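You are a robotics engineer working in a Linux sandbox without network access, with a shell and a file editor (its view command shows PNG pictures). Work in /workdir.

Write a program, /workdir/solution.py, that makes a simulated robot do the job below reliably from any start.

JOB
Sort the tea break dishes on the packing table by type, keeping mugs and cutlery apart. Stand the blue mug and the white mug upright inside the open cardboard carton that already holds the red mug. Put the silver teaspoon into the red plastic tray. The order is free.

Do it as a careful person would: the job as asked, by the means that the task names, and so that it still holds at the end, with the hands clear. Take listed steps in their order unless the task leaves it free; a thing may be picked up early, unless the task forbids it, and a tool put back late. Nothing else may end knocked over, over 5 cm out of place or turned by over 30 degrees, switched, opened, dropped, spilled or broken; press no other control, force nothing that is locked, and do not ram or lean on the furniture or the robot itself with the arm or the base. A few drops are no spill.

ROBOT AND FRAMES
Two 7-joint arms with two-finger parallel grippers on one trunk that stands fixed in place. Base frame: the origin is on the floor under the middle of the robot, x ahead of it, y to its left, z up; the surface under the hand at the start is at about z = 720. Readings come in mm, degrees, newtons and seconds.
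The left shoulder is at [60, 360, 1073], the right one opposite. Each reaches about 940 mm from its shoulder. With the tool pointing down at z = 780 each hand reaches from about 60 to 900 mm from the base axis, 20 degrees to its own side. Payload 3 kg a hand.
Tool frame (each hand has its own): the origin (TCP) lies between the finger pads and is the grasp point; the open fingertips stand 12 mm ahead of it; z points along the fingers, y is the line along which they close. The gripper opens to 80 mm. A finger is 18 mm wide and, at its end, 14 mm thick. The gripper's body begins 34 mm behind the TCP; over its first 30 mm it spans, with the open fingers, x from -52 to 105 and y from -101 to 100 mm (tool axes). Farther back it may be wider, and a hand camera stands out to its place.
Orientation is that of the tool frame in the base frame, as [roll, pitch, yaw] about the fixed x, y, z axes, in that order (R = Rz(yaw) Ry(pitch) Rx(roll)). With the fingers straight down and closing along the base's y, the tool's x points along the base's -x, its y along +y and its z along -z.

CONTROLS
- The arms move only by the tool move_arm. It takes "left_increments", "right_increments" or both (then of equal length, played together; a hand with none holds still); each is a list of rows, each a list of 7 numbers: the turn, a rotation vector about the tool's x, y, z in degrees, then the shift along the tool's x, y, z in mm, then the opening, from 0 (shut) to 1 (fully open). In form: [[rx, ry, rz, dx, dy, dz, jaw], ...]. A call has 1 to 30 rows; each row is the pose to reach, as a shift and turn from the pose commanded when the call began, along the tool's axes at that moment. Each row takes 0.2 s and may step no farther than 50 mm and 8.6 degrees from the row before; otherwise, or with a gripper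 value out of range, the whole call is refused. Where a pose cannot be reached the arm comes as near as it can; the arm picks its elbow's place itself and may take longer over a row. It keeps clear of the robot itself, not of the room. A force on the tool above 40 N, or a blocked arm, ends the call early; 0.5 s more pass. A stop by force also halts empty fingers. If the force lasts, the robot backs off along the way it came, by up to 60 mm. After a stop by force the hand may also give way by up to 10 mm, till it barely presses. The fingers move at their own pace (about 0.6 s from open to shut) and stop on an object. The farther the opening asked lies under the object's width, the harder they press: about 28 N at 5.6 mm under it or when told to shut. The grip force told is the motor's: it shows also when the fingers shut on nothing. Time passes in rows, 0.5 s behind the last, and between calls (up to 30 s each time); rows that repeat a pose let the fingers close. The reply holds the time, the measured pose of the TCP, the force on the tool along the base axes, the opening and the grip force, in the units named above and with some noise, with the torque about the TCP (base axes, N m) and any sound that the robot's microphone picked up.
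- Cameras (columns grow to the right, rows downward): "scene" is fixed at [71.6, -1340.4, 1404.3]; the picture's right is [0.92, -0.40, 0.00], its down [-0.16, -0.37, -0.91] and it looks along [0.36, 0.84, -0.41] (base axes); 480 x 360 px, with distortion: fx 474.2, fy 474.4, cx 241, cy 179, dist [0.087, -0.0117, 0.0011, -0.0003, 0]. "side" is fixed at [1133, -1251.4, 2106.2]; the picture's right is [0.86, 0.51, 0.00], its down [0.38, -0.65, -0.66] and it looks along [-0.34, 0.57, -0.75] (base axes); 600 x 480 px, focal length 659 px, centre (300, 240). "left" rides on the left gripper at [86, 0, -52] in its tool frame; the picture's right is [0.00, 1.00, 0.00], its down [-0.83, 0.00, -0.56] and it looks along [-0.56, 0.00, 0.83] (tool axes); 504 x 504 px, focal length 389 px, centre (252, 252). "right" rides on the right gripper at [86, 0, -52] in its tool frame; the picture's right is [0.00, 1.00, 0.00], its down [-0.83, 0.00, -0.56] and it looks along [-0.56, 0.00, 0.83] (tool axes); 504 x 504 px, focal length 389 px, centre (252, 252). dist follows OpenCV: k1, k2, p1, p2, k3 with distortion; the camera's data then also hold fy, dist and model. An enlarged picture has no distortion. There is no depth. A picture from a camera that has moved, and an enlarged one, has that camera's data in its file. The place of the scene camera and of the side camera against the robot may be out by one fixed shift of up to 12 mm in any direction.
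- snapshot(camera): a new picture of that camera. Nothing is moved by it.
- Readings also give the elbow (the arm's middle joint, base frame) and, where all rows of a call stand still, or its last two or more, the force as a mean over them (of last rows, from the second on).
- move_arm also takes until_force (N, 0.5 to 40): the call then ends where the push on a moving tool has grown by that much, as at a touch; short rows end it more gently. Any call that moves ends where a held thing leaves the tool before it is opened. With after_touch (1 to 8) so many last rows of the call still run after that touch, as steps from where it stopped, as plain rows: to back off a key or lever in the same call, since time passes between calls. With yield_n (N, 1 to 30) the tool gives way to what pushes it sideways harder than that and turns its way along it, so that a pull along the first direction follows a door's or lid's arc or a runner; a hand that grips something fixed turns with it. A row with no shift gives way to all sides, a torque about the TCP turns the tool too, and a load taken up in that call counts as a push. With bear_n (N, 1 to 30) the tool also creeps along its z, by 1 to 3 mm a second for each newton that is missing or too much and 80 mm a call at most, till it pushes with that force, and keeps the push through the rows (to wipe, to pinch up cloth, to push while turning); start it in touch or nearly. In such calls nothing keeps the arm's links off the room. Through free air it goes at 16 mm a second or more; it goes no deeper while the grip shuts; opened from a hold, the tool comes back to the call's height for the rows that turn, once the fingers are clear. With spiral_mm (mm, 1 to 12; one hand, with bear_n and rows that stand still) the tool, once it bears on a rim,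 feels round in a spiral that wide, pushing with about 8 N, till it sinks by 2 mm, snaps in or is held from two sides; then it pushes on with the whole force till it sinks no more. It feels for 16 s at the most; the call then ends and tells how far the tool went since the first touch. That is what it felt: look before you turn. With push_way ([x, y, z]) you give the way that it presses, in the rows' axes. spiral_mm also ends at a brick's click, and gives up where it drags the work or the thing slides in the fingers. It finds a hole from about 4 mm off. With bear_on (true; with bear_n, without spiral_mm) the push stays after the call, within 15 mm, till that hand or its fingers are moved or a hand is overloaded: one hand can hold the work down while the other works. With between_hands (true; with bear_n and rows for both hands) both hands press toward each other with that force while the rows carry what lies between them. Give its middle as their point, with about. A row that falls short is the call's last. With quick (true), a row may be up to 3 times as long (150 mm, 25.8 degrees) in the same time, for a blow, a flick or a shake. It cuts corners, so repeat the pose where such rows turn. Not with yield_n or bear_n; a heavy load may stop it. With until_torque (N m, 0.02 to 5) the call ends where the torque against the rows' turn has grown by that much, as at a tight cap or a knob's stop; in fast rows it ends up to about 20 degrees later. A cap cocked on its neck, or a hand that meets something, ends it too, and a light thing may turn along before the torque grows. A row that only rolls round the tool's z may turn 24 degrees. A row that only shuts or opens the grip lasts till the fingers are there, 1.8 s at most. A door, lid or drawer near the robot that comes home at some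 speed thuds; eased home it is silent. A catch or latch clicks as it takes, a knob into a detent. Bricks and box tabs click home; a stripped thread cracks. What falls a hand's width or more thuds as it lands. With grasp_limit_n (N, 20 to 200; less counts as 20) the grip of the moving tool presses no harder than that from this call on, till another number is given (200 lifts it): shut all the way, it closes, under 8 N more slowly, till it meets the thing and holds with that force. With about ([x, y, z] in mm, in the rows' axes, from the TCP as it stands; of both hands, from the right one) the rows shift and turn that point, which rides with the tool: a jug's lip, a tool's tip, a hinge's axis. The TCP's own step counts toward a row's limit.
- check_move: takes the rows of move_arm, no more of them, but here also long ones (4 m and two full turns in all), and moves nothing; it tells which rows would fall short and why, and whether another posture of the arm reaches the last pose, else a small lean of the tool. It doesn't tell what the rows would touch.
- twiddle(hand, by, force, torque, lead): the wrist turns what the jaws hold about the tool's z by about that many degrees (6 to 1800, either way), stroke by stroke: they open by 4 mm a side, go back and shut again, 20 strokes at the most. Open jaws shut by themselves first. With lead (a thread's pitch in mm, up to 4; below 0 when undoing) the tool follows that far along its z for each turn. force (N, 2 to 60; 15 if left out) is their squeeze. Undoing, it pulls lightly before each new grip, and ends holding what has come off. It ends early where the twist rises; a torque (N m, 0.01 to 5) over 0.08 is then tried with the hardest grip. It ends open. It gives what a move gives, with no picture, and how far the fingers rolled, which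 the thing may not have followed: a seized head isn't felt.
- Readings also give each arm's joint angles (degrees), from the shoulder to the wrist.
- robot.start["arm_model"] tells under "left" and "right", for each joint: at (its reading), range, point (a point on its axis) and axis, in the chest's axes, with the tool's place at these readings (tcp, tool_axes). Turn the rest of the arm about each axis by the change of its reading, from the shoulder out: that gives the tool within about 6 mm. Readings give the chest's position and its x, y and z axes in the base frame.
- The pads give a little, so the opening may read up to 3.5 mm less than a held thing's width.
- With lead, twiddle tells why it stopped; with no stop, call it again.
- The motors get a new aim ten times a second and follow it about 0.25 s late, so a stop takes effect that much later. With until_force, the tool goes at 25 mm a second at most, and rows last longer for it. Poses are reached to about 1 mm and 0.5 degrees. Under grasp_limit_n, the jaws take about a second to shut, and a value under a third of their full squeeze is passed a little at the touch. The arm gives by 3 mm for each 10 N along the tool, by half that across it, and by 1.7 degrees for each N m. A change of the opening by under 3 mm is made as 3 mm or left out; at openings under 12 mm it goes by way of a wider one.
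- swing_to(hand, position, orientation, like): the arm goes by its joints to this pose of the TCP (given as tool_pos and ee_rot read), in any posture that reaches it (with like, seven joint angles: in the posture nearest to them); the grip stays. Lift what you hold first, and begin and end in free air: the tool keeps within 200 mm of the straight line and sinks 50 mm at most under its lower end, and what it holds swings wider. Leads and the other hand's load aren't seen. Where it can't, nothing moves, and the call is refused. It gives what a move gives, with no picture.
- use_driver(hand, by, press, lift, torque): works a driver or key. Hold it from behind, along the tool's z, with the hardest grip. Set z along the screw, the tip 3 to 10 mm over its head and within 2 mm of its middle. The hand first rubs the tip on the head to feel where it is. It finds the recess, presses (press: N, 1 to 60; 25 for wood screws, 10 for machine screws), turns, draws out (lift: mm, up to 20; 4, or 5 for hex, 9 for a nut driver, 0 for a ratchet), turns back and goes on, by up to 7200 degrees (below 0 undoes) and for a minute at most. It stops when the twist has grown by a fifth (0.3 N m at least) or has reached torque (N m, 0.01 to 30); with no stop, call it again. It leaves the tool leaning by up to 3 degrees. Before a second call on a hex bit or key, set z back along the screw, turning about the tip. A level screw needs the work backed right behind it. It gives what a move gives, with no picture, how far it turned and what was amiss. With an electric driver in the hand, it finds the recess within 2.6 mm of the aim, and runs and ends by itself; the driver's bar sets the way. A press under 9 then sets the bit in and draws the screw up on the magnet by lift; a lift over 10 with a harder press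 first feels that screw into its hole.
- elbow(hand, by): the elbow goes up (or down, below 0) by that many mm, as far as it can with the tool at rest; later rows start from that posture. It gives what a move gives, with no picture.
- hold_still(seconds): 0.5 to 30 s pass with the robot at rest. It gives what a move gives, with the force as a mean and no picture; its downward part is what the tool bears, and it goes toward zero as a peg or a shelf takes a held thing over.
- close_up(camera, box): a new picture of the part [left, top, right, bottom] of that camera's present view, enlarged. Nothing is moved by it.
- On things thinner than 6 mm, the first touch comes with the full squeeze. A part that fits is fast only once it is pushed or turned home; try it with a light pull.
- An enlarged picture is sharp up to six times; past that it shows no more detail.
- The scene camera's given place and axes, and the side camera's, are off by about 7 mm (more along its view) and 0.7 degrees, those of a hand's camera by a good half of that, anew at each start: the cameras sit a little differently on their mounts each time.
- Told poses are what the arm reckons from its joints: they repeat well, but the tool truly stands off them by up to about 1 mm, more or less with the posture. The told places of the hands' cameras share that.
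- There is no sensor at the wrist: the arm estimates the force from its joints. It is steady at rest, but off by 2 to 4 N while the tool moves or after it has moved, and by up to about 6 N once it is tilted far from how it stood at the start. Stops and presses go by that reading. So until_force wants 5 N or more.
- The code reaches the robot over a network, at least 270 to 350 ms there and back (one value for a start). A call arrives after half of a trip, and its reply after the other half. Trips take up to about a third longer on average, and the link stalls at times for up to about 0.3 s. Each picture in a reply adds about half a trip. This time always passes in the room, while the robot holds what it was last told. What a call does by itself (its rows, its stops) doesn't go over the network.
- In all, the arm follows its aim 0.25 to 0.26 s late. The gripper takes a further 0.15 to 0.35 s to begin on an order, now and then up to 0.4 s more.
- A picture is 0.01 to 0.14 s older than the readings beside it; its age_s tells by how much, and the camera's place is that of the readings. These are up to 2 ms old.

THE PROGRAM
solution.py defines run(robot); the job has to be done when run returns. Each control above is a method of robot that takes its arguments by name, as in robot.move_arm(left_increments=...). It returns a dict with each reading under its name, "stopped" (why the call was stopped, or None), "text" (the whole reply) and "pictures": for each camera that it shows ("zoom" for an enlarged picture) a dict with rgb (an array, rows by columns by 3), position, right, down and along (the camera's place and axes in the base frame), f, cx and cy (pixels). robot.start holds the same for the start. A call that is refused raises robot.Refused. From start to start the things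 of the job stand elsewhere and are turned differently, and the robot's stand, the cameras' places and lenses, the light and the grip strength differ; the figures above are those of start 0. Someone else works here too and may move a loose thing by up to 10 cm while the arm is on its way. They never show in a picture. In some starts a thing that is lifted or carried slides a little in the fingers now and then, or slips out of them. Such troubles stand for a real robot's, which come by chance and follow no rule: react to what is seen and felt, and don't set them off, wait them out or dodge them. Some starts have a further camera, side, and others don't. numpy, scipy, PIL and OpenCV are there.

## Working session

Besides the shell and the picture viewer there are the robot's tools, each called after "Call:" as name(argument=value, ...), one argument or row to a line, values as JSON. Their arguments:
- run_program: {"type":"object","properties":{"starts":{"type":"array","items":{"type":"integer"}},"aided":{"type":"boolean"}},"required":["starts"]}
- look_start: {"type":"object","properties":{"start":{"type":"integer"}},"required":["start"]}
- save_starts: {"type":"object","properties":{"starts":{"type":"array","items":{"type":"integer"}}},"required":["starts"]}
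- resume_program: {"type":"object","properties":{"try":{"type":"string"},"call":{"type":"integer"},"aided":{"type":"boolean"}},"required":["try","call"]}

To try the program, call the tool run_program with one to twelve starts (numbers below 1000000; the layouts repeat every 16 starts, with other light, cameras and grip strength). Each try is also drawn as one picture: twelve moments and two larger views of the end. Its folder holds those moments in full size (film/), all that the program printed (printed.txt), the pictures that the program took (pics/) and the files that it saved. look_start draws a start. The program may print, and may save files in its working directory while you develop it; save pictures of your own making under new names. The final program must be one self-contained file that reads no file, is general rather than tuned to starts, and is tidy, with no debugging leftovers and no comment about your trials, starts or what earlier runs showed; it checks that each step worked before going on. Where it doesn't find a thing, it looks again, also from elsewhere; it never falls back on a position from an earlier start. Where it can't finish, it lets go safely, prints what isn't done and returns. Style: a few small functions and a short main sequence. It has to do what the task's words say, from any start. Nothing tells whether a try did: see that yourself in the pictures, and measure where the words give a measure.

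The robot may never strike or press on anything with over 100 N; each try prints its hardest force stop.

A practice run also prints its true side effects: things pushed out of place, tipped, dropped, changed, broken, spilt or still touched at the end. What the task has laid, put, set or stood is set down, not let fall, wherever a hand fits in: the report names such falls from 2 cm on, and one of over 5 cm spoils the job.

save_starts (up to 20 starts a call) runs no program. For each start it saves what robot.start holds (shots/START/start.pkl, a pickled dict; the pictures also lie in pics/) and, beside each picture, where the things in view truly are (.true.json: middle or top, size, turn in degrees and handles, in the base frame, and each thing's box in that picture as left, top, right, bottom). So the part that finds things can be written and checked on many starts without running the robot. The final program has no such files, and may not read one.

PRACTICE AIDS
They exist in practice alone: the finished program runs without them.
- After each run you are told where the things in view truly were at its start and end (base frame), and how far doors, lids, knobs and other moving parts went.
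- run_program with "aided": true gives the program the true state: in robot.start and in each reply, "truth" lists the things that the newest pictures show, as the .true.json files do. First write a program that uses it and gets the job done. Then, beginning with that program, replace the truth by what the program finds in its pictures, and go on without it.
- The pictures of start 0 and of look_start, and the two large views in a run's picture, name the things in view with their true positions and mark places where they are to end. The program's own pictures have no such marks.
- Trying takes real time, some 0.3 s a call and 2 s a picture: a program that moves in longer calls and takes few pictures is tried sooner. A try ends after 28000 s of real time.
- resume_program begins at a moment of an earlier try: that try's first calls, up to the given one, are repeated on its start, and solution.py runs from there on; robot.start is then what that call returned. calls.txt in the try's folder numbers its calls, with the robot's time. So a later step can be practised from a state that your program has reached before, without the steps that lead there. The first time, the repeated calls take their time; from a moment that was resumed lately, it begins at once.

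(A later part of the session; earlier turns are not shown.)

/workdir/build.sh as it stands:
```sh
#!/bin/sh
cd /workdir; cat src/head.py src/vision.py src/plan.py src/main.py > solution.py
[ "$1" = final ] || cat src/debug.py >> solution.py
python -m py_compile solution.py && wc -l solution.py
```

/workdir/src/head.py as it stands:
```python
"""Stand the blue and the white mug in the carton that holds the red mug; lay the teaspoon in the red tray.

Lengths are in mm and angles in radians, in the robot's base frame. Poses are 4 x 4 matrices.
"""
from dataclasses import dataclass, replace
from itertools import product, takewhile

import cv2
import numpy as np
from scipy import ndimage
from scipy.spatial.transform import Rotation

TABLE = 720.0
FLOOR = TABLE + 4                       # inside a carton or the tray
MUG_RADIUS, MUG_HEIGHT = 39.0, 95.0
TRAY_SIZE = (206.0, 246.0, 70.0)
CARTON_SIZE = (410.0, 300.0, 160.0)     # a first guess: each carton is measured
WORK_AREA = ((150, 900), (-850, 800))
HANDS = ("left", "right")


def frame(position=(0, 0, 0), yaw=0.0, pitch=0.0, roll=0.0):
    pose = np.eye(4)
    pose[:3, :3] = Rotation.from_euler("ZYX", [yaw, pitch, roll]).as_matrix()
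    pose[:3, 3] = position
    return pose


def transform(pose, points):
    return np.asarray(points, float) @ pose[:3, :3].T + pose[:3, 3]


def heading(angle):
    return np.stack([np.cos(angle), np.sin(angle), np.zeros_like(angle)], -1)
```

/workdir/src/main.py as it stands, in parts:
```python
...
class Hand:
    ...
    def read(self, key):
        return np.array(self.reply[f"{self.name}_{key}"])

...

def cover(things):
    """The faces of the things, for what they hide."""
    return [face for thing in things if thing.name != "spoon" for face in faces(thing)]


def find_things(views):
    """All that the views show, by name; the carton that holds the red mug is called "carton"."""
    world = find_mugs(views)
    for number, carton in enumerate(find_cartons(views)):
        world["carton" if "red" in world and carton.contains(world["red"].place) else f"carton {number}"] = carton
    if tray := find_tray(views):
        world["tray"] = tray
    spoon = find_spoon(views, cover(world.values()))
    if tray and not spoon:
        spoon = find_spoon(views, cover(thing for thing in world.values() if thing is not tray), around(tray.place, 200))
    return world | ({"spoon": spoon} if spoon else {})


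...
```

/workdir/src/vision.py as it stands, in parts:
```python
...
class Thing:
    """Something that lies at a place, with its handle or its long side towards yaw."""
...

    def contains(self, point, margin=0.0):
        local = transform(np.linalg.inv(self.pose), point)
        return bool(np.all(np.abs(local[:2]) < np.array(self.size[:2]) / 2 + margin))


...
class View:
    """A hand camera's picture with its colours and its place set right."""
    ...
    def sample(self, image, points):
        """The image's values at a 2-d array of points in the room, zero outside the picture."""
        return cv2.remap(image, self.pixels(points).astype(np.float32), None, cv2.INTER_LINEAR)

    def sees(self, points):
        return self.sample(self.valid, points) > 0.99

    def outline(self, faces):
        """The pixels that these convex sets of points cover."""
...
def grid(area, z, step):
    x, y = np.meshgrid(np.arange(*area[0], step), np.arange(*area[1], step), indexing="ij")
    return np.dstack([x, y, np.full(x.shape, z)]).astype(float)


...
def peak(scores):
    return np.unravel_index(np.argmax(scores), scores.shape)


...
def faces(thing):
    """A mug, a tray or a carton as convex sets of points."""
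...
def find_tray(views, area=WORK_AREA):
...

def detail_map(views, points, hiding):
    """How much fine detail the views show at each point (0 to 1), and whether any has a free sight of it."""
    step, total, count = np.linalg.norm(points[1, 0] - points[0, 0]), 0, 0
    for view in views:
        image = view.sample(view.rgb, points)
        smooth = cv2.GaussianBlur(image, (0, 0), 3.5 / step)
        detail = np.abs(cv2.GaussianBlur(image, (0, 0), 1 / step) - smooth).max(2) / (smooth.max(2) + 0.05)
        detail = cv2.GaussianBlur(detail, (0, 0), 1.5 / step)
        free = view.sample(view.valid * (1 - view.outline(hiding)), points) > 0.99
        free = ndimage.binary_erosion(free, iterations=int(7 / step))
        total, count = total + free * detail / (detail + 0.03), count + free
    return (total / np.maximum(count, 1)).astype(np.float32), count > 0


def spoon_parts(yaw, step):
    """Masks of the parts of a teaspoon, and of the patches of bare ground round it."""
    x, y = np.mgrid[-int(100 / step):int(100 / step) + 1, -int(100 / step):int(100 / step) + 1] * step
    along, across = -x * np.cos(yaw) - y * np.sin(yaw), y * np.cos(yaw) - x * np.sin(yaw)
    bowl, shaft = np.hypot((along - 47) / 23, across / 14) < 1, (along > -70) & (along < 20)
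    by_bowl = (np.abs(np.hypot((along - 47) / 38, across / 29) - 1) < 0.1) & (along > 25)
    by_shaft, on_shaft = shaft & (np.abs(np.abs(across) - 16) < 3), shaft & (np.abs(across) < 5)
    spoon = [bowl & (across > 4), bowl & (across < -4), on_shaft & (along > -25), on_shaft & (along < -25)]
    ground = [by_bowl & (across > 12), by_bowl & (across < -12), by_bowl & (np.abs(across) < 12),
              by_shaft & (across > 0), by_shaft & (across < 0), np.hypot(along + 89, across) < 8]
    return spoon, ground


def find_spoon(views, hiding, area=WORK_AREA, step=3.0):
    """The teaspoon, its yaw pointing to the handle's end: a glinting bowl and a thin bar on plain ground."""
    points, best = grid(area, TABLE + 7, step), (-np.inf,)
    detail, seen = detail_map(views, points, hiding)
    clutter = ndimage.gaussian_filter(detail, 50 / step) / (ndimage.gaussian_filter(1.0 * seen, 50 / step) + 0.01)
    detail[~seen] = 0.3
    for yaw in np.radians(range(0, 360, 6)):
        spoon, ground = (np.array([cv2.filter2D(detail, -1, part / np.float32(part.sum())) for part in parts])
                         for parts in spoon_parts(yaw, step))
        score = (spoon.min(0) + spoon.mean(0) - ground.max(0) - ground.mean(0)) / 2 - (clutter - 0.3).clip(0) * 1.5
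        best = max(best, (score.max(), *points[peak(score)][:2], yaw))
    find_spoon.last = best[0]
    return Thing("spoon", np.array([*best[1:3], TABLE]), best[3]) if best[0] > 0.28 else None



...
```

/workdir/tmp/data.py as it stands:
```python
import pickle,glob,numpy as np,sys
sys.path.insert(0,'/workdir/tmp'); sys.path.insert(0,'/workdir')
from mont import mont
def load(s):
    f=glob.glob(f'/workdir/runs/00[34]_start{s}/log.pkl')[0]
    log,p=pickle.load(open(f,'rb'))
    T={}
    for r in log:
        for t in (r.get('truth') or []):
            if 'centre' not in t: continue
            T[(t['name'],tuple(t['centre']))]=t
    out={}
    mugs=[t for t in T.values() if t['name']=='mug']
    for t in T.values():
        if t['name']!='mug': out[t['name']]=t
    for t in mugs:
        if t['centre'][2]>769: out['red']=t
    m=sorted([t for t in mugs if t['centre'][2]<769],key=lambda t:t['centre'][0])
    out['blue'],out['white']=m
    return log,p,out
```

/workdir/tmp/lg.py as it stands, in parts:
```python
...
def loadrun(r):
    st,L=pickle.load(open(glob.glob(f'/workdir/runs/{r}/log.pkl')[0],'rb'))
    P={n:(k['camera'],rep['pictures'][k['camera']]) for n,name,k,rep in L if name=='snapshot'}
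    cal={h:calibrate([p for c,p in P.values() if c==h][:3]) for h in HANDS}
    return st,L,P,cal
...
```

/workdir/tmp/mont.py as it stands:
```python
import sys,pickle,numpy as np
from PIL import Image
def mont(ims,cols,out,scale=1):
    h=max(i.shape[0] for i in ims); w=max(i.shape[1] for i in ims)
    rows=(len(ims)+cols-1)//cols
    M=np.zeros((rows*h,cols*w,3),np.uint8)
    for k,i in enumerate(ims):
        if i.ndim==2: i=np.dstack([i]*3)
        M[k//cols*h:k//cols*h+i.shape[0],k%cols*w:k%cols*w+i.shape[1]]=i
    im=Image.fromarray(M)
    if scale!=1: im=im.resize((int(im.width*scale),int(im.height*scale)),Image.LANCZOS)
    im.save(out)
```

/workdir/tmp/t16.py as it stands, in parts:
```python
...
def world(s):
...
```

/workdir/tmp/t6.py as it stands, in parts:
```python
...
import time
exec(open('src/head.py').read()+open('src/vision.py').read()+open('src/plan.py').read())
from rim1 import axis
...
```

```bash
cd /workdir; ./build.sh; cat tmp/lg.py tmp/sum.sh tmp/slides.py tmp/t16.py; ls runs/009_start4 runs/009_start4/film; cat runs/009_start4/trace.txt | cut -c1-200 | head -120; nproc; free -g
```

```text
810 solution.py
import pickle,sys,glob,numpy as np,cv2
sys.path.insert(0,'/workdir/tmp')
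from mont import mont
exec(''.join(open(f'/workdir/src/{n}.py').read() for n in ('head','vision','plan','main')))
def loadrun(r):
    st,L=pickle.load(open(glob.glob(f'/workdir/runs/{r}/log.pkl')[0],'rb'))
    P={n:(k['camera'],rep['pictures'][k['camera']]) for n,name,k,rep in L if name=='snapshot'}
    cal={h:calibrate([p for c,p in P.values() if c==h][:3]) for h in HANDS}
    return st,L,P,cal
if __name__=='__main__':
    ims=[]
    for a in sys.argv[3:]:
        r,ns=a.split(':'); st,L,P,cal=loadrun(r)
        for n in ns.split(','):
            im=P[int(n)][1]['rgb'].copy(); cv2.putText(im,f'{r} {n}',(5,18),0,0.6,(255,255,0),2); ims.append(im)
    mont(ims,int(sys.argv[1]),'/workdir/tmp/a.png',float(sys.argv[2]))
#!/bin/sh
for d in "$@"; do echo "== $d"; grep -E "^  (plan|find_rim|find_handle|take -> F|set_down -> F)|stopped|short|heard|REFUS" runs/$d/trace.txt | grep -v "changed by as much\|changed by as\|force on the tool ch" | sed -E 's/ F \[[^]]*\]//; s/ hov \[[^]]*\]//; s/ \([0-9]+s\)//' | cut -c1-170; done
import re,sys,glob
for f in sorted(sum([glob.glob(f'runs/{a}_*/trace.txt') for a in sys.argv[1:]],[])):
    print(f.split('/')[1],end=': '); plan=None; ws=[]; last=None
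    for l in open(f):
        m=re.search(r'plan_move -> (\w+).* pick \[(.*?)\].*place \[(.*?)\]',l)
        if m: plan=(eval(m[2]),eval(m[3])); ws=[]
        m=re.match(r'\d+ move_ \w [\d.]+ \[(.*?)\] w ([\d.]+) ([\d.]+)',l)
        if m and plan:
            z=eval(m[1])[2]; w=float(m[2])
            if w<20: ws.append(w); last=(z,float(m[3]))
            elif ws:
                print(f"[{'spoon' if plan[0][2]<760 else 'mug'} p{plan[0][4]} w{ws[0]}->{ws[-1]} F{last[1]:.0f} "+(f"dz {last[0]-plan[1][2]:.0f}]" if ws[-1]>0.5 else f"LOST z{last[0]:.0f}]"),end=' '); ws=[]
    print()
from lg import *
import data,time
from rim1 import axis
def world(s):
    log,p,T=data.load(s); c=np.array(T['wide carton']['centre'][:2]); R=np.radians
    W={'carton':Thing('carton',np.r_[c,720],R(82),(420,300,172),tuple(R([44,60,44,10]))),
       'other':Thing('carton',np.r_[c+(430,-674),720],R(85),(400,300,152),tuple(R([30,20,30,30]))),
       'tray':Thing('tray',np.r_[T['reject tray']['centre'][:2],720],R(T['reject tray']['yaw']),TRAY_SIZE),
       'red':Thing('red',np.r_[c+(66,113),724],R(-90)),
       'spoon':Thing('spoon',np.r_[T['teaspoon']['centre'][:2],720],R(T['teaspoon']['yaw']+180))}
    for k in('blue','white'): W[k]=Thing(k,np.r_[axis(T[k]),720],R(T[k]['yaw']))
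    class Rb: start=log[0]
    return [Hand(Rb,h) for h in HANDS],W
def solve(H,W):
    for it in range(6):
        name,p=next(((n,p) for n in undone(W) if (p:=plan_move(H,W,n))),(None,None))
        if not p: break
        turn=p.drop[-1,3]-p.pick[-1,3]
        W[name]=replace(W[name],place=(p.drop[-1,:3]+Rotation.from_euler('z',turn).apply(W[name].place-p.pick[-1,:3]))*(1,1,0)+(0,0,720),yaw=W[name].yaw+turn)
        print(f'| {name} {p.hand.name[0]} {p.cost:.0f}',*np.round(np.degrees(p.pick[-1,4:])).astype(int),'low' if p.low else '','RELAY' if name in undone(W) else '',end=' ')
    print('FAIL '+str(undone(W)) if undone(W) else '',end=' ')
if __name__=='__main__':
  for s in map(int,sys.argv[1:]):
    H,W=world(s); t=time.time(); print(s,end=' '); solve(H,W); print(round(time.time()-t),flush=True)
runs/009_start4:
calls.txt
film
film.png
log.pkl
pics
printed.txt
solution.py
trace.txt

runs/009_start4/film:
00_0s.png
01_20s.png
02_51s.png
03_69s.png
04_91s.png
05_109s.png
06_143s.png
07_173s.png
08_221s.png
09_264s.png
10_332s.png
11_389s.png
1 move_ l 1.5 [478.8, 225.0, 1140.2] w 80.1 0.1 F [-0.2, -0.6, -0.3] 
2 move_ r 3.0 [486.2, -235.0, 1140.2] w 80.1 0.1 F [0.6, -0.2, -1.2] 
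3 move_ r 6.6 [331.6, -599.4, 1299.8] w 80.1 0.1 F [-0.2, 1.3, -0.3] 
4 move_ l 9.5 [329.2, 600.5, 1300.1] w 80.1 0.0 F [-1.2, 0.1, 0.0] 
5 move_ l 13.5 [431.3, 100.1, 1398.6] w 80.1 0.1 F [-2.8, -0.9, 0.0] 
6 snap left
7 move_ l 17.3 [521.1, 419.0, 1360.1] w 80.1 0.0 F [-3.2, -0.8, -0.6] 
8 snap left
9 move_ l 20.2 [431.3, 331.1, 1400.4] w 80.1 0.3 F [-2.4, -0.4, -0.6] 
10 snap left
11 move_ l 23.7 [329.9, 597.9, 1298.8] w 80.1 0.1 F [0.0, -0.7, 0.2] 
12 move_ r 27.9 [449.6, -120.5, 1349.9] w 80.1 0.1 F [-0.3, 0.2, -1.4] 
13 snap right
14 move_ r 30.6 [529.0, -330.1, 1331.4] w 80.1 0.1 F [0.0, 1.3, -1.1] 
15 snap right
16 move_ r 32.8 [430.1, -400.6, 1400.1] w 80.1 0.0 F [-0.8, 0.9, -1.2] 
17 snap right
18 move_ r 35.4 [329.8, -599.5, 1301.2] w 80.1 0.1 F [0.8, -0.3, -1.4] 
  find_spoon -> spoon[300, 122]@90 (5s)
  find_things -> red[588, 554]@-90 white[486, 34]@-159 blue[343, -109]@0 carton[518, 440]@82 carton[946, -242]@85 tray[538, -466]@34 spoon[300, 122]@90 (10s)
  plan_move -> left cost 11 low False pick [306, -109, 794, 270, 0, 0] hov [306, -109, 904, 270, 0, 0] place [532, 406, 798, 382, 0, 0] (3s)
19 move_ l 45.8 [328.4, 598.7, 1298.9] w 39.9 0.0 F [0.7, -0.4, 0.4] 
20 swing l 48.5 [305.8, -108.3, 1140.0] w 39.9 0.0 F [1.0, 0.5, -0.2] 
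21 move_ l 51.4 [305.1, -108.4, 854.1] w 39.9 0.1 F [-0.9, 0.1, -0.5] 
22 snap left
  find_rim -> blue[346, -108]@0 (0s)
23 move_ l 53.0 [309.1, -109.0, 854.3] w 39.9 0.0 F [0.3, -1.7, 0.2] 
24 move_ l 56.5 [308.8, -108.3, 793.5] w 39.9 0.0 F [-0.2, -0.4, -0.6] 
25 move_ l 58.6 [309.0, -108.3, 793.9] w 6.0 31.9 F [0.2, -0.4, 0.2] 
  take -> True (28s)
26 move_ l 60.0 [308.9, -108.1, 853.6] w 6.0 32.2 F [-0.6, -0.7, -3.4] 
27 move_ l 61.5 [305.7, -108.4, 904.6] w 6.0 31.7 F [-1.7, 0.2, -2.9] 
28 move_ l 64.4 [305.6, -109.4, 1139.7] w 6.0 31.8 F [-0.1, -0.9, -3.1] 
29 move_ l 69.2 [503.0, 338.5, 1140.8] w 6.0 31.6 F [1.2, -1.8, -3.2] 
30 move_ l 70.9 [532.2, 405.8, 1139.8] w 6.0 32.2 F [0.1, -1.2, -2.1] 
31 move_ l 72.9 [532.3, 404.6, 997.5] w 6.0 32.1 F [0.2, 0.0, 0.0] 
32 move_ l 77.8 [531.6, 405.4, 898.2] w 6.0 31.7 F [0.1, -0.7, -2.0] 
33 move_ l 81.9 [532.4, 404.6, 823.3] w 6.0 31.9 F [-2.7, -1.0, -3.0] 
34 move_ l 85.4 [531.8, 405.8, 798.1] w 6.0 31.9 F [-1.0, -0.3, -1.2] stopped in row 13 (left hand): the force on the tool changed by as much as 
  set_down -> True (29s)
35 move_ l 87.3 [531.8, 405.9, 798.3] w 39.9 0.1 F [-0.3, 0.4, -0.7] 
36 move_ l 90.5 [530.9, 405.9, 1140.5] w 39.9 0.0 F [-1.5, 1.1, 0.6] 
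37 swing l 93.4 [329.7, 599.8, 1300.0] w 39.9 0.1 F [-0.6, 1.2, -0.2] 
38 move_ l 97.0 [428.8, 99.9, 1400.4] w 79.8 0.1 F [-1.9, -1.1, -0.5] 
39 snap left
40 move_ l 100.0 [520.0, 419.3, 1359.2] w 79.8 0.1 F [-3.3, -2.4, 0.1] 
41 snap left
42 move_ l 103.2 [431.9, 331.9, 1398.9] w 79.8 0.1 F [-2.3, -2.1, 0.7] 
43 snap left
44 move_ l 106.0 [329.9, 600.2, 1300.8] w 79.8 0.1 F [-0.1, 0.1, 1.0] 
45 move_ r 109.3 [450.1, -120.5, 1348.0] w 80.1 0.0 F [-0.4, 0.4, -2.7] 
46 snap right
47 move_ r 112.5 [529.3, -328.4, 1329.2] w 80.1 0.0 F [0.1, 0.6, -2.1] 
48 snap right
49 move_ r 114.8 [430.2, -400.7, 1399.7] w 80.1 0.1 F [0.9, 0.9, -0.7] 
50 snap right
51 move_ r 118.1 [329.7, -599.8, 1301.2] w 80.1 0.0 F [1.1, 0.6, -1.1] 
  find_spoon -> spoon[300, 125]@90 (3s)
  find_things -> red[587, 554]@-90 blue[520, 440]@114 white[486, 34]@-159 carton[518, 440]@82 carton[946, -242]@85 tray[539, -466]@34 spoon[300, 125]@90 (5s)
  plan_move -> left cost 45 low False pick [523, 28, 800, 261, 20, 0] hov [517, -9, 903, 261, 20, 0] place [500, 357, 804, 292, 20, 0] (2s)
52 move_ l 128.3 [329.5, 598.2, 1301.7] w 39.9 0.0 F [0.0, -1.2, 0.8] 
53 swing l 132.3 [516.4, -9.2, 1140.3] w 39.9 0.1 F [0.5, -2.7, 0.1] 
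54 move_ l 135.1 [519.7, 9.0, 855.1] w 39.9 0.0 F [-1.4, -1.9, 0.5] 
55 snap left
  find_rim -> white[488, 37]@-159 (0s)
56 move_ l 136.8 [521.0, 6.8, 856.9] w 39.9 0.1 F [-1.0, -1.9, -0.7] 
57 move_ l 141.0 [524.1, 27.3, 799.6] w 39.9 0.0 F [-1.0, -1.2, 1.3] 
58 move_ l 142.9 [524.1, 27.6, 799.9] w 5.7 32.0 F [-0.5, -0.7, 3.4] 
  take -> True (28s)
59 move_ l 144.5 [521.1, 7.6, 855.7] w 0.0 24.9 F [1.1, -2.0, -0.7] stopped in row 3 (left hand): the held thing left the tool; the commanded p
60 move_ l 147.2 [521.4, 7.9, 855.5] w 39.9 0.0 F [0.9, -2.7, -0.7] 
61 move_ l 150.2 [516.4, -7.9, 1140.5] w 39.9 0.0 F [-1.0, -2.1, 0.9] 
62 swing l 153.8 [329.7, 599.7, 1300.2] w 39.9 0.0 F [-1.2, -0.3, 1.2] 
63 move_ l 157.4 [429.0, 100.0, 1399.7] w 80.1 0.1 F [-2.4, -1.0, 0.4] 
64 snap left
65 move_ l 160.4 [520.1, 420.0, 1359.6] w 80.1 0.1 F [-2.2, -1.7, -2.7] 
66 snap left
67 move_ l 163.0 [429.0, 329.4, 1400.4] w 80.1 0.0 F [-3.3, -1.1, 0.0] 
68 snap left
69 move_ l 165.9 [330.8, 600.1, 1299.3] w 80.1 0.0 F [-0.7, 0.6, -0.6] 
70 move_ r 170.2 [449.2, -120.7, 1349.6] w 80.1 0.0 F [1.4, 0.2, -2.3] 
71 snap right
72 move_ r 173.2 [529.4, -329.7, 1330.0] w 80.1 0.1 F [0.6, 1.7, -2.5] 
73 snap right
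74 move_ r 176.2 [431.0, -399.4, 1400.0] w 80.1 0.1 F [1.1, 0.5, -0.8] 
75 snap right
76 move_ r 178.9 [330.7, -600.2, 1299.9] w 80.1 0.2 F [0.3, 0.4, -1.1] 
  find_spoon -> spoon[297, 122]@84 (3s)
  find_things -> red[587, 554]@-90 blue[520, 440]@114 carton[518, 440]@82 carton[946, -242]@85 tray[539, -466]@34 spoon[297, 122]@84 (5s)
77 move_ l 188.5 [380.0, -38.5, 1248.1] w 80.1 0.1 F [-2.9, -0.4, -0.6] 
78 snap left
79 move_ l 191.6 [580.5, 250.8, 1280.1] w 80.1 0.0 F [-2.9, -0.3, 0.1] 
80 snap left
81 move_ l 195.4 [398.8, 518.1, 1299.9] w 80.1 0.0 F [0.1, -1.7, 2.6] 
82 snap left
83 move_ l 197.4 [329.6, 599.2, 1299.7] w 80.1 0.1 F [-1.2, -2.2, 1.8] 
84 move_ r 200.1 [401.2, -219.4, 1180.2] w 80.1 0.1 F [0.3, 0.8, -2.8] 
85 snap right
86 move_ r 203.5 [618.9, -281.6, 1179.9] w 80.1 0.2 F [1.0, 0.0, -2.2] 
87 snap right
88 move_ r 207.3 [421.0, -558.8, 1247.8] w 80.1 0.0 F [0.6, 1.2, -1.1] 
89 snap right
90 move_ r 209.4 [329.0, -599.4, 1299.5] w 80.1 0.0 F [0.0, -0.6, -1.1] 
  find_spoon -> spoon[300, 131]@90 (3s)
  find_things -> red[587, 554]@-90 blue[519, 439]@114 carton[519, 441]@82 carton[947, -242]@85 tray[539, -465]@34 spoon[300, 131]@90 (7s)
  plan_move -> right cost 107 low True pick [300, 146, 735, 90, -20, 0] hov [280, 74, 838, 90, -20, 0] place [542, -450, 739, 79, -20, 0] (2s)
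91 move_ r 221.3 [329.3, -600.5, 1300.1] w 39.9 0.1 F [0.2, -0.1, -1.3] 
92 swing r 224.8 [279.8, 73.6, 1140.0] w 39.9 0.1 F [0.9, -0.2, -0.3] 
93 move_ r 228.5 [300.7, 126.7, 791.2] w 39.9 0.0 F [-0.7, 0.8, -0.9] 
94 snap right
  find_handle -> spoon[301, 131]@90 (0s)
95 move_ r 230.1 [300.5, 125.8, 791.5] w 39.9 0.1 F [-0.1, 0.6, -1.2] 
96 move_ r 232.5 [301.0, 134.8, 769.4] w 39.9 0.0 F [-0.1, 0.6, 0.1] stopped in row 8 (right hand): the force on the tool changed by as much as 
  take -> False (40s)
97 move_ r 234.0 [300.5, 133.8, 769.9] w 39.9 0.0 F [-0.1, 0.9, -0.1] 
98 move_ r 237.9 [281.9, 74.5, 1139.7] w 39.9 0.0 F [-0.6, -0.2, -1.0] 
99 swing r 241.8 [329.7, -600.3, 1299.9] w 39.9 0.0 F [0.1, 0.5, -1.7] 
100 move_ l 245.8 [431.0, 101.1, 1399.4] w 80.1 0.1 F [-1.2, 0.5, 0.1] 
101 snap left
102 move_ l 248.8 [519.3, 419.4, 1360.9] w 80.1 0.1 F [-3.6, -1.8, 0.4] 
2
               total        used        free      shared  buff/cache   available
Mem:               3           0           3           0           0           3
Swap:              0           0           0
```

View /workdir/start0/pics/000_side.png

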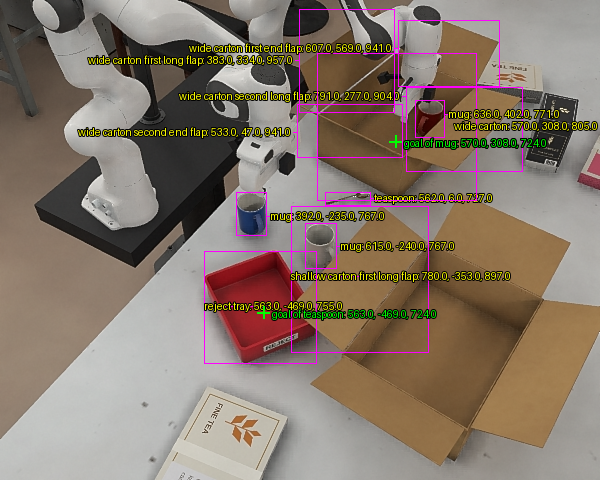

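```bash
cd /workdir; python tmp/slides.py 005 006 007 008 009; cat runs/010_start4/printed.txt | head -60; cat runs/010_start4/solution.py | tail -40
```

```text
007_start12: 
007_start9: [mug p0 w6.0->6.0 F42 dz 1] 
008_start0: [mug p0 w6.0->5.7 F29 dz 2] [mug p0 w5.7->5.7 F28 dz 1] 
008_start12: [mug p0 w4.4->4.2 F41 dz 1] [mug p0 w5.9->5.7 F42 dz 13] 
008_start13: [mug p0 w5.9->5.8 F23 dz 1] [mug p-40 w6.5->6.5 F24 dz 2] 
008_start9: [mug p0 w6.0->6.0 F42 dz 9] [mug p0 w5.3->4.4 F42 dz 3] [spoon p-10 w5.5->0.0 F32 LOST z1120] [spoon p-10 w4.8->4.8 F42 dz -0] 
009_start0: [mug p0 w6.0->6.0 F28 dz 2] [mug p0 w6.0->6.0 F28 dz 2] [spoon p20 w7.5->7.5 F28 dz 1] 
009_start1: [mug p0 w4.3->4.3 F32 dz 0] [mug p0 w5.9->5.9 F32 dz 1] [spoon p-20 w6.2->6.2 F32 dz 0] 
009_start2: [mug p0 w6.0->6.0 F22 dz 1] [mug p40 w6.7->6.4 F22 dz 3] [spoon p10 w6.0->6.0 F22 dz 0] 
009_start3: [mug p0 w4.6->4.6 F38 dz 2] [mug p40 w6.3->6.3 F38 dz 2] [spoon p0 w6.1->6.1 F38 dz 0] 
009_start4: [mug p0 w6.0->6.0 F32 dz 0] [mug p20 w5.7->0.0 F25 LOST z856] 
009_start5: [mug p10 w4.8->0.0 F22 LOST z905] [mug p0 w6.0->6.0 F27 dz 2] [mug p0 w5.6->5.0 F27 dz 2] [spoon p10 w6.4->6.4 F27 dz 0] [spoon p20 w6.0->6.0 F27 dz 0] 
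009_start6: [mug p0 w5.9->5.9 F42 dz 1] [mug p0 w4.8->4.8 F42 dz 2] [spoon p-20 w6.2->6.2 F42 dz -0] 
009_start7: [mug p0 w4.6->4.6 F23 dz 1] [mug p0 w5.7->4.2 F23 dz 16] [spoon p20 w6.8->6.8 F23 dz -0] 
1 145.3 [524.7  25.3 808.9] 5.7 31.9 [ 0.7 -1.2 -4.2] None
2 147.5 [522.5  20.7 818.2] 5.4 32.2 [-1.2 -0.8 -2.3] None
3 149.7 [523.1  17.3 828.5] 5.4 32.1 [-2.5 -1.6 -3. ] None
4 152.0 [522.3  13.8 837.6] 5.4 31.5 [-0.5 -1.5 -2.7] None
5 154.2 [521.6  11.  847. ] 3.3 32.4 [-1.4 -1.  -3.6] None
6 156.4 [521.4   7.1 856.9] 3.3 33.1 [-1.1 -2.  -2.6] None
7 158.7 [521.6   3.7 865.6] 3.3 32.5 [ 0.3 -3.1 -3.9] None
8 160.9 [5.196e+02 6.000e-01 8.756e+02] 3.3 32.5 [-0.7 -3.4 -2.9] None
    """Lift the gripped thing and set it down as planned, or else back where it was."""
    hand, way = plan.hand, [*plan.pick[2:0:-1], *([] if plan.low else [plan.pick[0], plan.drop[0]]), plan.drop[1]]
    passed = list(takewhile(lambda pose: hand.move(pose, step=25) and hand.holds(), way))
    if not (len(passed) == len(way) and set_down(hand, plan.drop)) and hand.holds():
        hand.move(*passed[:0:-1], way[0], step=25)
        set_down(hand, plan.pick)


def undone(world):
    return [name for name, goal in GOALS.items() if not (name in world and goal in world and world[goal].contains(world[name].place))]


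def run(robot):
    hands = [Hand(robot, name) for name in HANDS]
    for hand in hands:
        hand.rise()
    for hand in hands[::-1]:
        hand.move(hand.outlook(*PARK), step=45)
    world = survey(hands)
    for _ in range(8):
        plans = ((name, plan_move(hands, world, name)) for name in undone(world) if name in world)
        name, plan = next(((name, plan) for name, plan in plans if plan), (None, None))
        if not plan:
            break
        if take(plan, world[name]):
            carry(plan)
        leave(plan)
        world = survey(hands)
    print("Not done:", undone(world))

def run(robot):
    from PIL import Image
    h=Hand.__new__(Hand); h.robot,h.name,h.reply,h.opening=robot,'left',robot.start,0
    p=h.pose(); up=-tool_axes(p)[:,2]; ims=[]
    for k in range(1,9):
        q=p.copy(); q[:3]+=up*10*k
        ok=h.move(q,step=3)
        print(k,h.reply['t'],h.read('tool_pos'),h.read('grip_width'),h.read('gripper_force'),h.read('force'),h.reply['stopped'])
        ims.append(robot.close_up(camera='scene',box=[130,90,250,210])['pictures']['zoom']['rgb'])
    Image.fromarray(np.vstack([np.hstack(ims[:4]),np.hstack(ims[4:])])).save('zoom.png')
```

```bash
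cd /workdir; cat > tmp/t19.py <<'EOF'
from lg import *
ims=[]
import pickle
D=[]
for r in ['009_start0','009_start1','009_start2','009_start3','009_start5','009_start6','009_start7','008_start9']:
    st,L,P,cal=loadrun(r)
    ks=sorted(P)
    # last block of views with open fingers
    op=[n for n,name,k,rep in L if name=='snapshot' and rep[k['camera']+'_grip_width']>70]
    for tag,sel in (('end',op[-6:] if r not in('009_start0','009_start7') else op[-12:-6]),('begin',op[:6])):
        views=[View(P[n][1],*cal[P[n][0]]) for n in sel]
        tray=find_tray(views)
        D.append((r,tag,sel,tray.place,tray.yaw))
        if tag=='begin': continue
        pts=transform(tray.pose,grid(((-130,130),(-150,150)),11,1.5))
        for v in views[3:]:
            ims.append((v.sample(v.rgb,pts).clip(0,1.0)*255).astype(np.uint8))
pickle.dump(D,open('tmp/trays.pkl','wb'))
mont(ims,6,'/workdir/tmp/a.png',1)
EOF
python tmp/t19.py
```

```text
Traceback (most recent call last):
  File "/workdir/tmp/t19.py", line 9, in <module>
    op=[n for n,name,k,rep in L if name=='snapshot' and rep[k['camera']+'_grip_width']>70]
                                                        ~~~^^^^^^^^^^^^^^^^^^^^^^^^^^^
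KeyError: 'left_grip_width'
```

View /workdir/tmp/a.png

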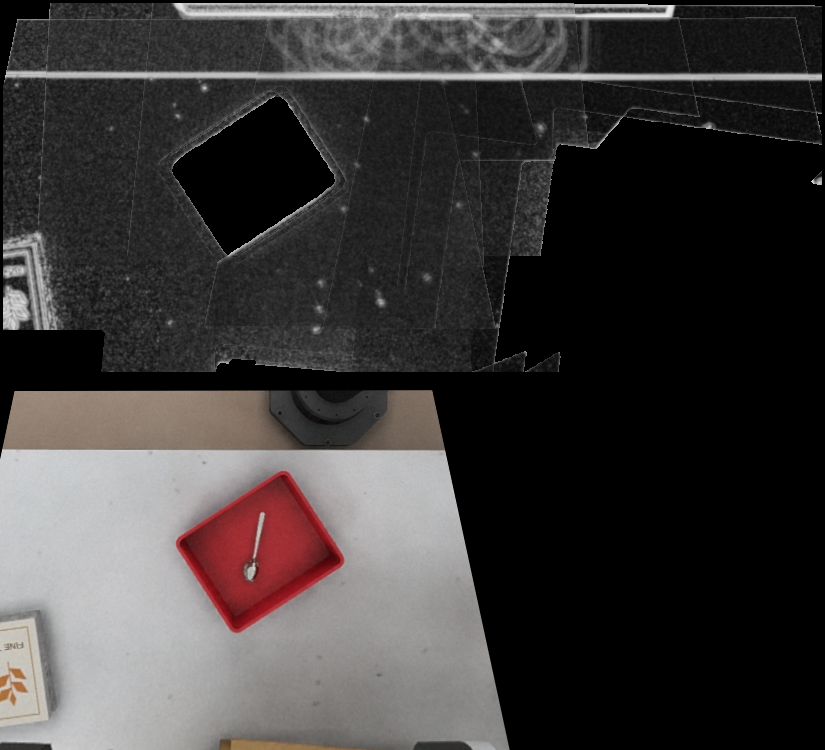

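```bash
cd /workdir; cat >> tmp/lg.py <<'EOF'
def surveys(r):
    """lists of views, one per survey round (both hands)"""
    st,L,P,cal=loadrun(r); w={'left':80,'right':80}; op=[]
    for n,name,k,rep in L:
        if name=='snapshot':
            if w[k['camera']]>70: op.append(n)
        else:
            for h in HANDS: w[h]=rep.get(h+'_grip_width',w[h])
    return [(op[i:i+6],[View(P[n][1],*cal[P[n][0]]) for n in op[i:i+6]]) for i in range(0,len(op),6)]
EOF
python - <<'EOF'
s=open('/workdir/tmp/lg.py').read()
a=s.index("if __name__"); b=s.index("def surveys")
open('/workdir/tmp/lg.py','w').write(s[:a]+s[b:]+s[a:b])
EOF
cat > tmp/t19.py <<'EOF'
from lg import *
ims=[]
for r in ['009_start0','009_start1','009_start2','009_start3','009_start5','009_start6','009_start7','008_start9']:
    S=surveys(r); print(r,[s[0][0] for s in S])
    sel,views=S[-1] if r not in('009_start0','009_start7') else S[-2]
    tray=find_tray(views)
    pts=transform(tray.pose,grid(((-130,130),(-150,150)),11,1.5))
    for v in views[3:]:
        ims.append((v.sample(v.rgb,pts).clip(0,1.0)*255).astype(np.uint8))
mont(ims,6,'/workdir/tmp/a.png',1)
EOF
python tmp/t19.py
```

```text
009_start0 [6, 39, 71, 100, 114]
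009_start1 [6, 38, 70, 91, 120]
009_start2 [6, 27, 60, 93, 123]
009_start3 [6, 38, 71, 100]
009_start5 [6, 27, 53, 85, 118, 147, 176]
009_start6 [6, 39, 71, 100]
009_start7 [6, 27, 59, 91, 121, 135]
008_start9 [6, 39, 73, 102, 136]
```

View /workdir/tmp/a.png

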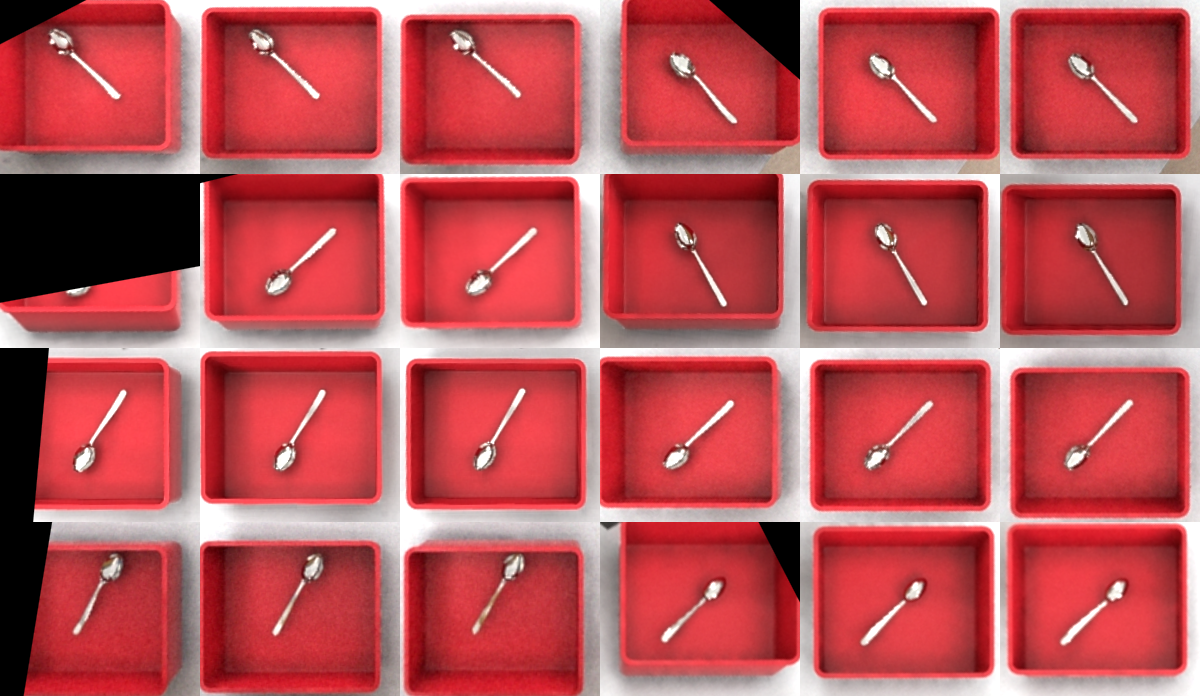

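```bash
cd /workdir; cat tmp/data.py; python - <<'EOF'
import sys; sys.path.insert(0,'tmp')
import data,numpy as np
for s in range(16):
    log,p,T=data.load(s)
    print(s,{k:np.round(T[k]['centre'][:2]).astype(int).tolist() for k in('blue','white','teaspoon','reject tray','wide carton')}, round(T['teaspoon']['yaw']))
EOF
```

```text
import pickle,glob,numpy as np,sys
sys.path.insert(0,'/workdir/tmp'); sys.path.insert(0,'/workdir')
from mont import mont
def load(s):
    f=glob.glob(f'/workdir/runs/00[34]_start{s}/log.pkl')[0]
    log,p=pickle.load(open(f,'rb'))
    T={}
    for r in log:
        for t in (r.get('truth') or []):
            if 'centre' not in t: continue
            T[(t['name'],tuple(t['centre']))]=t
    out={}
    mugs=[t for t in T.values() if t['name']=='mug']
    for t in T.values():
        if t['name']!='mug': out[t['name']]=t
    for t in mugs:
        if t['centre'][2]>769: out['red']=t
    m=sorted([t for t in mugs if t['centre'][2]<769],key=lambda t:t['centre'][0])
    out['blue'],out['white']=m
    return log,p,out
0 {'blue': [392, -235], 'white': [615, -240], 'teaspoon': [562, 6], 'reject tray': [563, -469], 'wide carton': [570, 308]} 45
1 {'blue': [461, -44], 'white': [608, -120], 'teaspoon': [350, 85], 'reject tray': [400, -456], 'wide carton': [570, 395]} -90
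2 {'blue': [353, -196], 'white': [567, -66], 'teaspoon': [400, -87], 'reject tray': [494, -623], 'wide carton': [647, 280]} 170
3 {'blue': [294, -232], 'white': [549, -116], 'teaspoon': [418, -176], 'reject tray': [537, -421], 'wide carton': [520, 241]} -118
4 {'blue': [362, -108], 'white': [470, 30], 'teaspoon': [300, 130], 'reject tray': [540, -464], 'wide carton': [520, 440]} -90
5 {'blue': [407, -37], 'white': [515, -230], 'teaspoon': [310, -110], 'reject tray': [359, -475], 'wide carton': [520, 292]} 94
6 {'blue': [408, -26], 'white': [553, -5], 'teaspoon': [400, 148], 'reject tray': [493, -335], 'wide carton': [620, 458]} -90
7 {'blue': [330, -247], 'white': [508, -281], 'teaspoon': [501, -130], 'reject tray': [615, -503], 'wide carton': [570, 217]} -156
8 {'blue': [509, 37], 'white': [675, -18], 'teaspoon': [400, 123], 'reject tray': [671, -287], 'wide carton': [620, 433]} -90
9 {'blue': [384, 8], 'white': [538, 41], 'teaspoon': [350, 171], 'reject tray': [548, -452], 'wide carton': [570, 481]} -90
10 {'blue': [335, -356], 'white': [530, -88], 'teaspoon': [375, -106], 'reject tray': [321, -655], 'wide carton': [520, 237]} 38
11 {'blue': [504, -263], 'white': [691, -51], 'teaspoon': [342, -57], 'reject tray': [632, -591], 'wide carton': [635, 280]} 85
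12 {'blue': [383, -269], 'white': [529, -323], 'teaspoon': [357, -123], 'reject tray': [494, -522], 'wide carton': [570, 212]} -39
13 {'blue': [327, -315], 'white': [549, -191], 'teaspoon': [431, -269], 'reject tray': [422, -545], 'wide carton': [520, 142]} 99
14 {'blue': [415, -114], 'white': [642, 21], 'teaspoon': [423, 46], 'reject tray': [515, -396], 'wide carton': [727, 330]} -27
15 {'blue': [352, -89], 'white': [539, 5], 'teaspoon': [374, 16], 'reject tray': [616, -444], 'wide carton': [570, 376]} -11
```

```bash
cd /workdir; python - <<'EOF'
s=open('src/vision.py').read()
a=s.index("def detail_map"); b=s.index("def spoon_parts")
s=s[:a]+'''def detail_map(view, points):
    """How much fine detail the view shows at each point, from 0 to 1."""
    step, image = np.linalg.norm(points[1, 0] - points[0, 0]), view.sample(view.rgb, points)
    smooth = cv2.GaussianBlur(image, (0, 0), 3.5 / step)
    detail = np.abs(cv2.GaussianBlur(image, (0, 0), 1 / step) - smooth).max(2) / (smooth.max(2) + 0.05)
    detail = cv2.GaussianBlur(detail, (0, 0), 1.5 / step)
    return detail / (detail + 0.03)


def glint_map(views, points, things):
    """Fine detail on the table and all but red in the tray, and whether any view has a free sight of the point."""
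    def uncovered(view, things):
        return view.sample(view.valid * (1 - view.outline([f for thing in things for f in faces(thing)])), points) > 0.99

    total, count, trays = 0, 0, [thing for thing in things if thing.name == "tray"]
    for view in views:
        table = uncovered(view, things)
        tray = uncovered(view, [thing for thing in things if thing.name != "tray"]) & ~table
        tray &= np.any([thing.contains(points) for thing in trays], 0)
        table, tray = ndimage.binary_erosion(table, iterations=2), ndimage.binary_erosion(tray, iterations=2)
        total += table * detail_map(view, points) + tray * (1 - view.sample(view.masks["red"], points))
        count += table | tray
    return (total / np.maximum(count, 1)).astype(np.float32), count > 0


'''+s[b:]
a=s.index("def find_spoon")
s=s[:a]+'''def find_spoon(views, things, step=3.0):
    """The teaspoon, its yaw pointing to the handle's end: a glinting bowl and a thin bar on plain ground."""
    points, best = grid(WORK_AREA, TABLE + 8, step), (-np.inf,)
    glint, seen = glint_map(views, points, things)
    clutter = ndimage.gaussian_filter(glint, 50 / step) / (ndimage.gaussian_filter(1.0 * seen, 50 / step) + 0.01)
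    doubt = (clutter - 0.3).clip(0) * 1.5 + (points[..., 0] < TABLE_EDGE)
    glint[~seen] = 0.3
    for yaw in np.radians(range(0, 360, 6)):
        spoon, ground = (np.array([cv2.filter2D(glint, -1, part / np.float32(part.sum())) for part in parts])
                         for parts in spoon_parts(yaw, step))
        score = (spoon.min(0) + spoon.mean(0) - ground.max(0) - ground.mean(0)) / 2 - doubt
        best = max(best, (score.max(), *points[peak(score)][:2], yaw))
    find_spoon.last = best[0]
    return Thing("spoon", np.array([*best[1:3], TABLE]), best[3]) if best[0] > 0.28 else None


def find_handle(view, spoon):
    """The spoon with its handle where a close view shows it; None if it is not there."""
    points = transform(spoon.pose, grid(((-20, 66), (-45, 46)), 7, 1))
    stretches = [part.mean(0) for part in np.split((detail_map(view, points) * view.sees(points))[10:-10], 3)]
    bars = ndimage.uniform_filter1d(stretches, 9)
    scores = (bars[:, 25:-25] - np.maximum(bars[:, 10:-40], bars[:, 40:-10])).min(0)
    return replace(spoon, place=transform(spoon.pose, (0, scores.argmax() - 20, 0))) if scores.max() > 0.15 else None
'''
s=s.replace('''    def contains(self, point, margin=0.0):
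        local = transform(np.linalg.inv(self.pose), point)
        return bool(np.all(np.abs(local[:2]) < np.array(self.size[:2]) / 2 + margin))''','''    def contains(self, points):
        local = transform(np.linalg.inv(self.pose), points)
        return np.all(np.abs(local[..., :2]) < np.array(self.size[:2]) / 2, -1)''')
s=s.replace("(detail_map(view, points) * view.sees(points))[10:-10]","(detail_map(view, points) * ndimage.binary_erosion(view.sees(points), iterations=7))[10:-10]")
open('src/vision.py','w').write(s)
s=open('src/head.py').read()
s=s.replace("WORK_AREA = ((150, 900), (-850, 800))","WORK_AREA = ((150, 900), (-850, 800))\nTABLE_EDGE = 220.0                      # nearer than this there is only the robot's stand")
open('src/head.py','w').write(s)
s=open('src/main.py').read()
a=s.index("def cover"); b=s.index("def find_things")
s=s[:a]+s[b:]
a=s.index("    spoon = find_spoon(views, cover"); b=s.index("def survey")
s=s[:a]+'''    if spoon := find_spoon(views, list(world.values())):
        world["spoon"] = spoon
    return world


'''+s[b:]
open('src/main.py','w').write(s)
EOF
cat > tmp/t20.py <<'EOF'
from lg import *
for r in sys.argv[1:]:
    print(r,end=' ')
    for sel,views in surveys(r):
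        w=find_things(views); s=w.get('spoon')
        print(f"{find_spoon.last:.2f}"+(f"{'T' if w['tray'].contains(s.place) else ''}({s.place[0]:.0f},{s.place[1]:.0f},{np.degrees(s.yaw):.0f})" if s else '-'),end=' ',flush=True)
    print()
EOF
(python tmp/t20.py 009_start0 009_start1 009_start2 009_start3 > tmp/o0.txt &  python tmp/t20.py 009_start5 009_start6 009_start7 008_start9 > tmp/o1.txt; wait); cat tmp/o0.txt tmp/o1.txt
```

```text
009_start0 0.42(552,8,228) 0.40(552,8,228) 0.43(549,5,222) 0.73T(555,-505,102) 0.67T(558,-505,102) 
009_start1 0.41(351,77,90) 0.43(351,77,90) 0.45(351,77,90) 0.45(447,74,66) 0.72T(387,-457,168) 
009_start2 0.48(396,-85,354) 0.48(396,-85,354) 0.47(396,-85,354) 0.47(396,-85,354) 0.79T(498,-622,210) 
009_start3 0.54(414,-178,60) 0.56(414,-178,60) 0.56(414,-178,60) 0.68T(537,-418,126) 
009_start5 0.42(303,-103,276) 0.40(303,-103,276) 0.40(303,-103,276) 0.40(303,-103,276) 0.44(303,-103,276) 0.43(351,-193,270) 0.74T(348,-478,150) 
009_start6 0.44(402,149,90) 0.40(402,149,90) 0.43(402,152,90) 0.74T(495,-340,168) 
009_start7 0.39(498,-136,24) 0.38(498,-136,24) 0.41(504,-133,24) 0.41(501,-133,24) 0.65T(600,-517,330) 0.60T(600,-517,330) 
008_start9 0.40(351,161,90) 0.40(351,164,90) 0.41(351,164,90) 0.36(330,101,84) 0.50T(558,-442,102) 
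```

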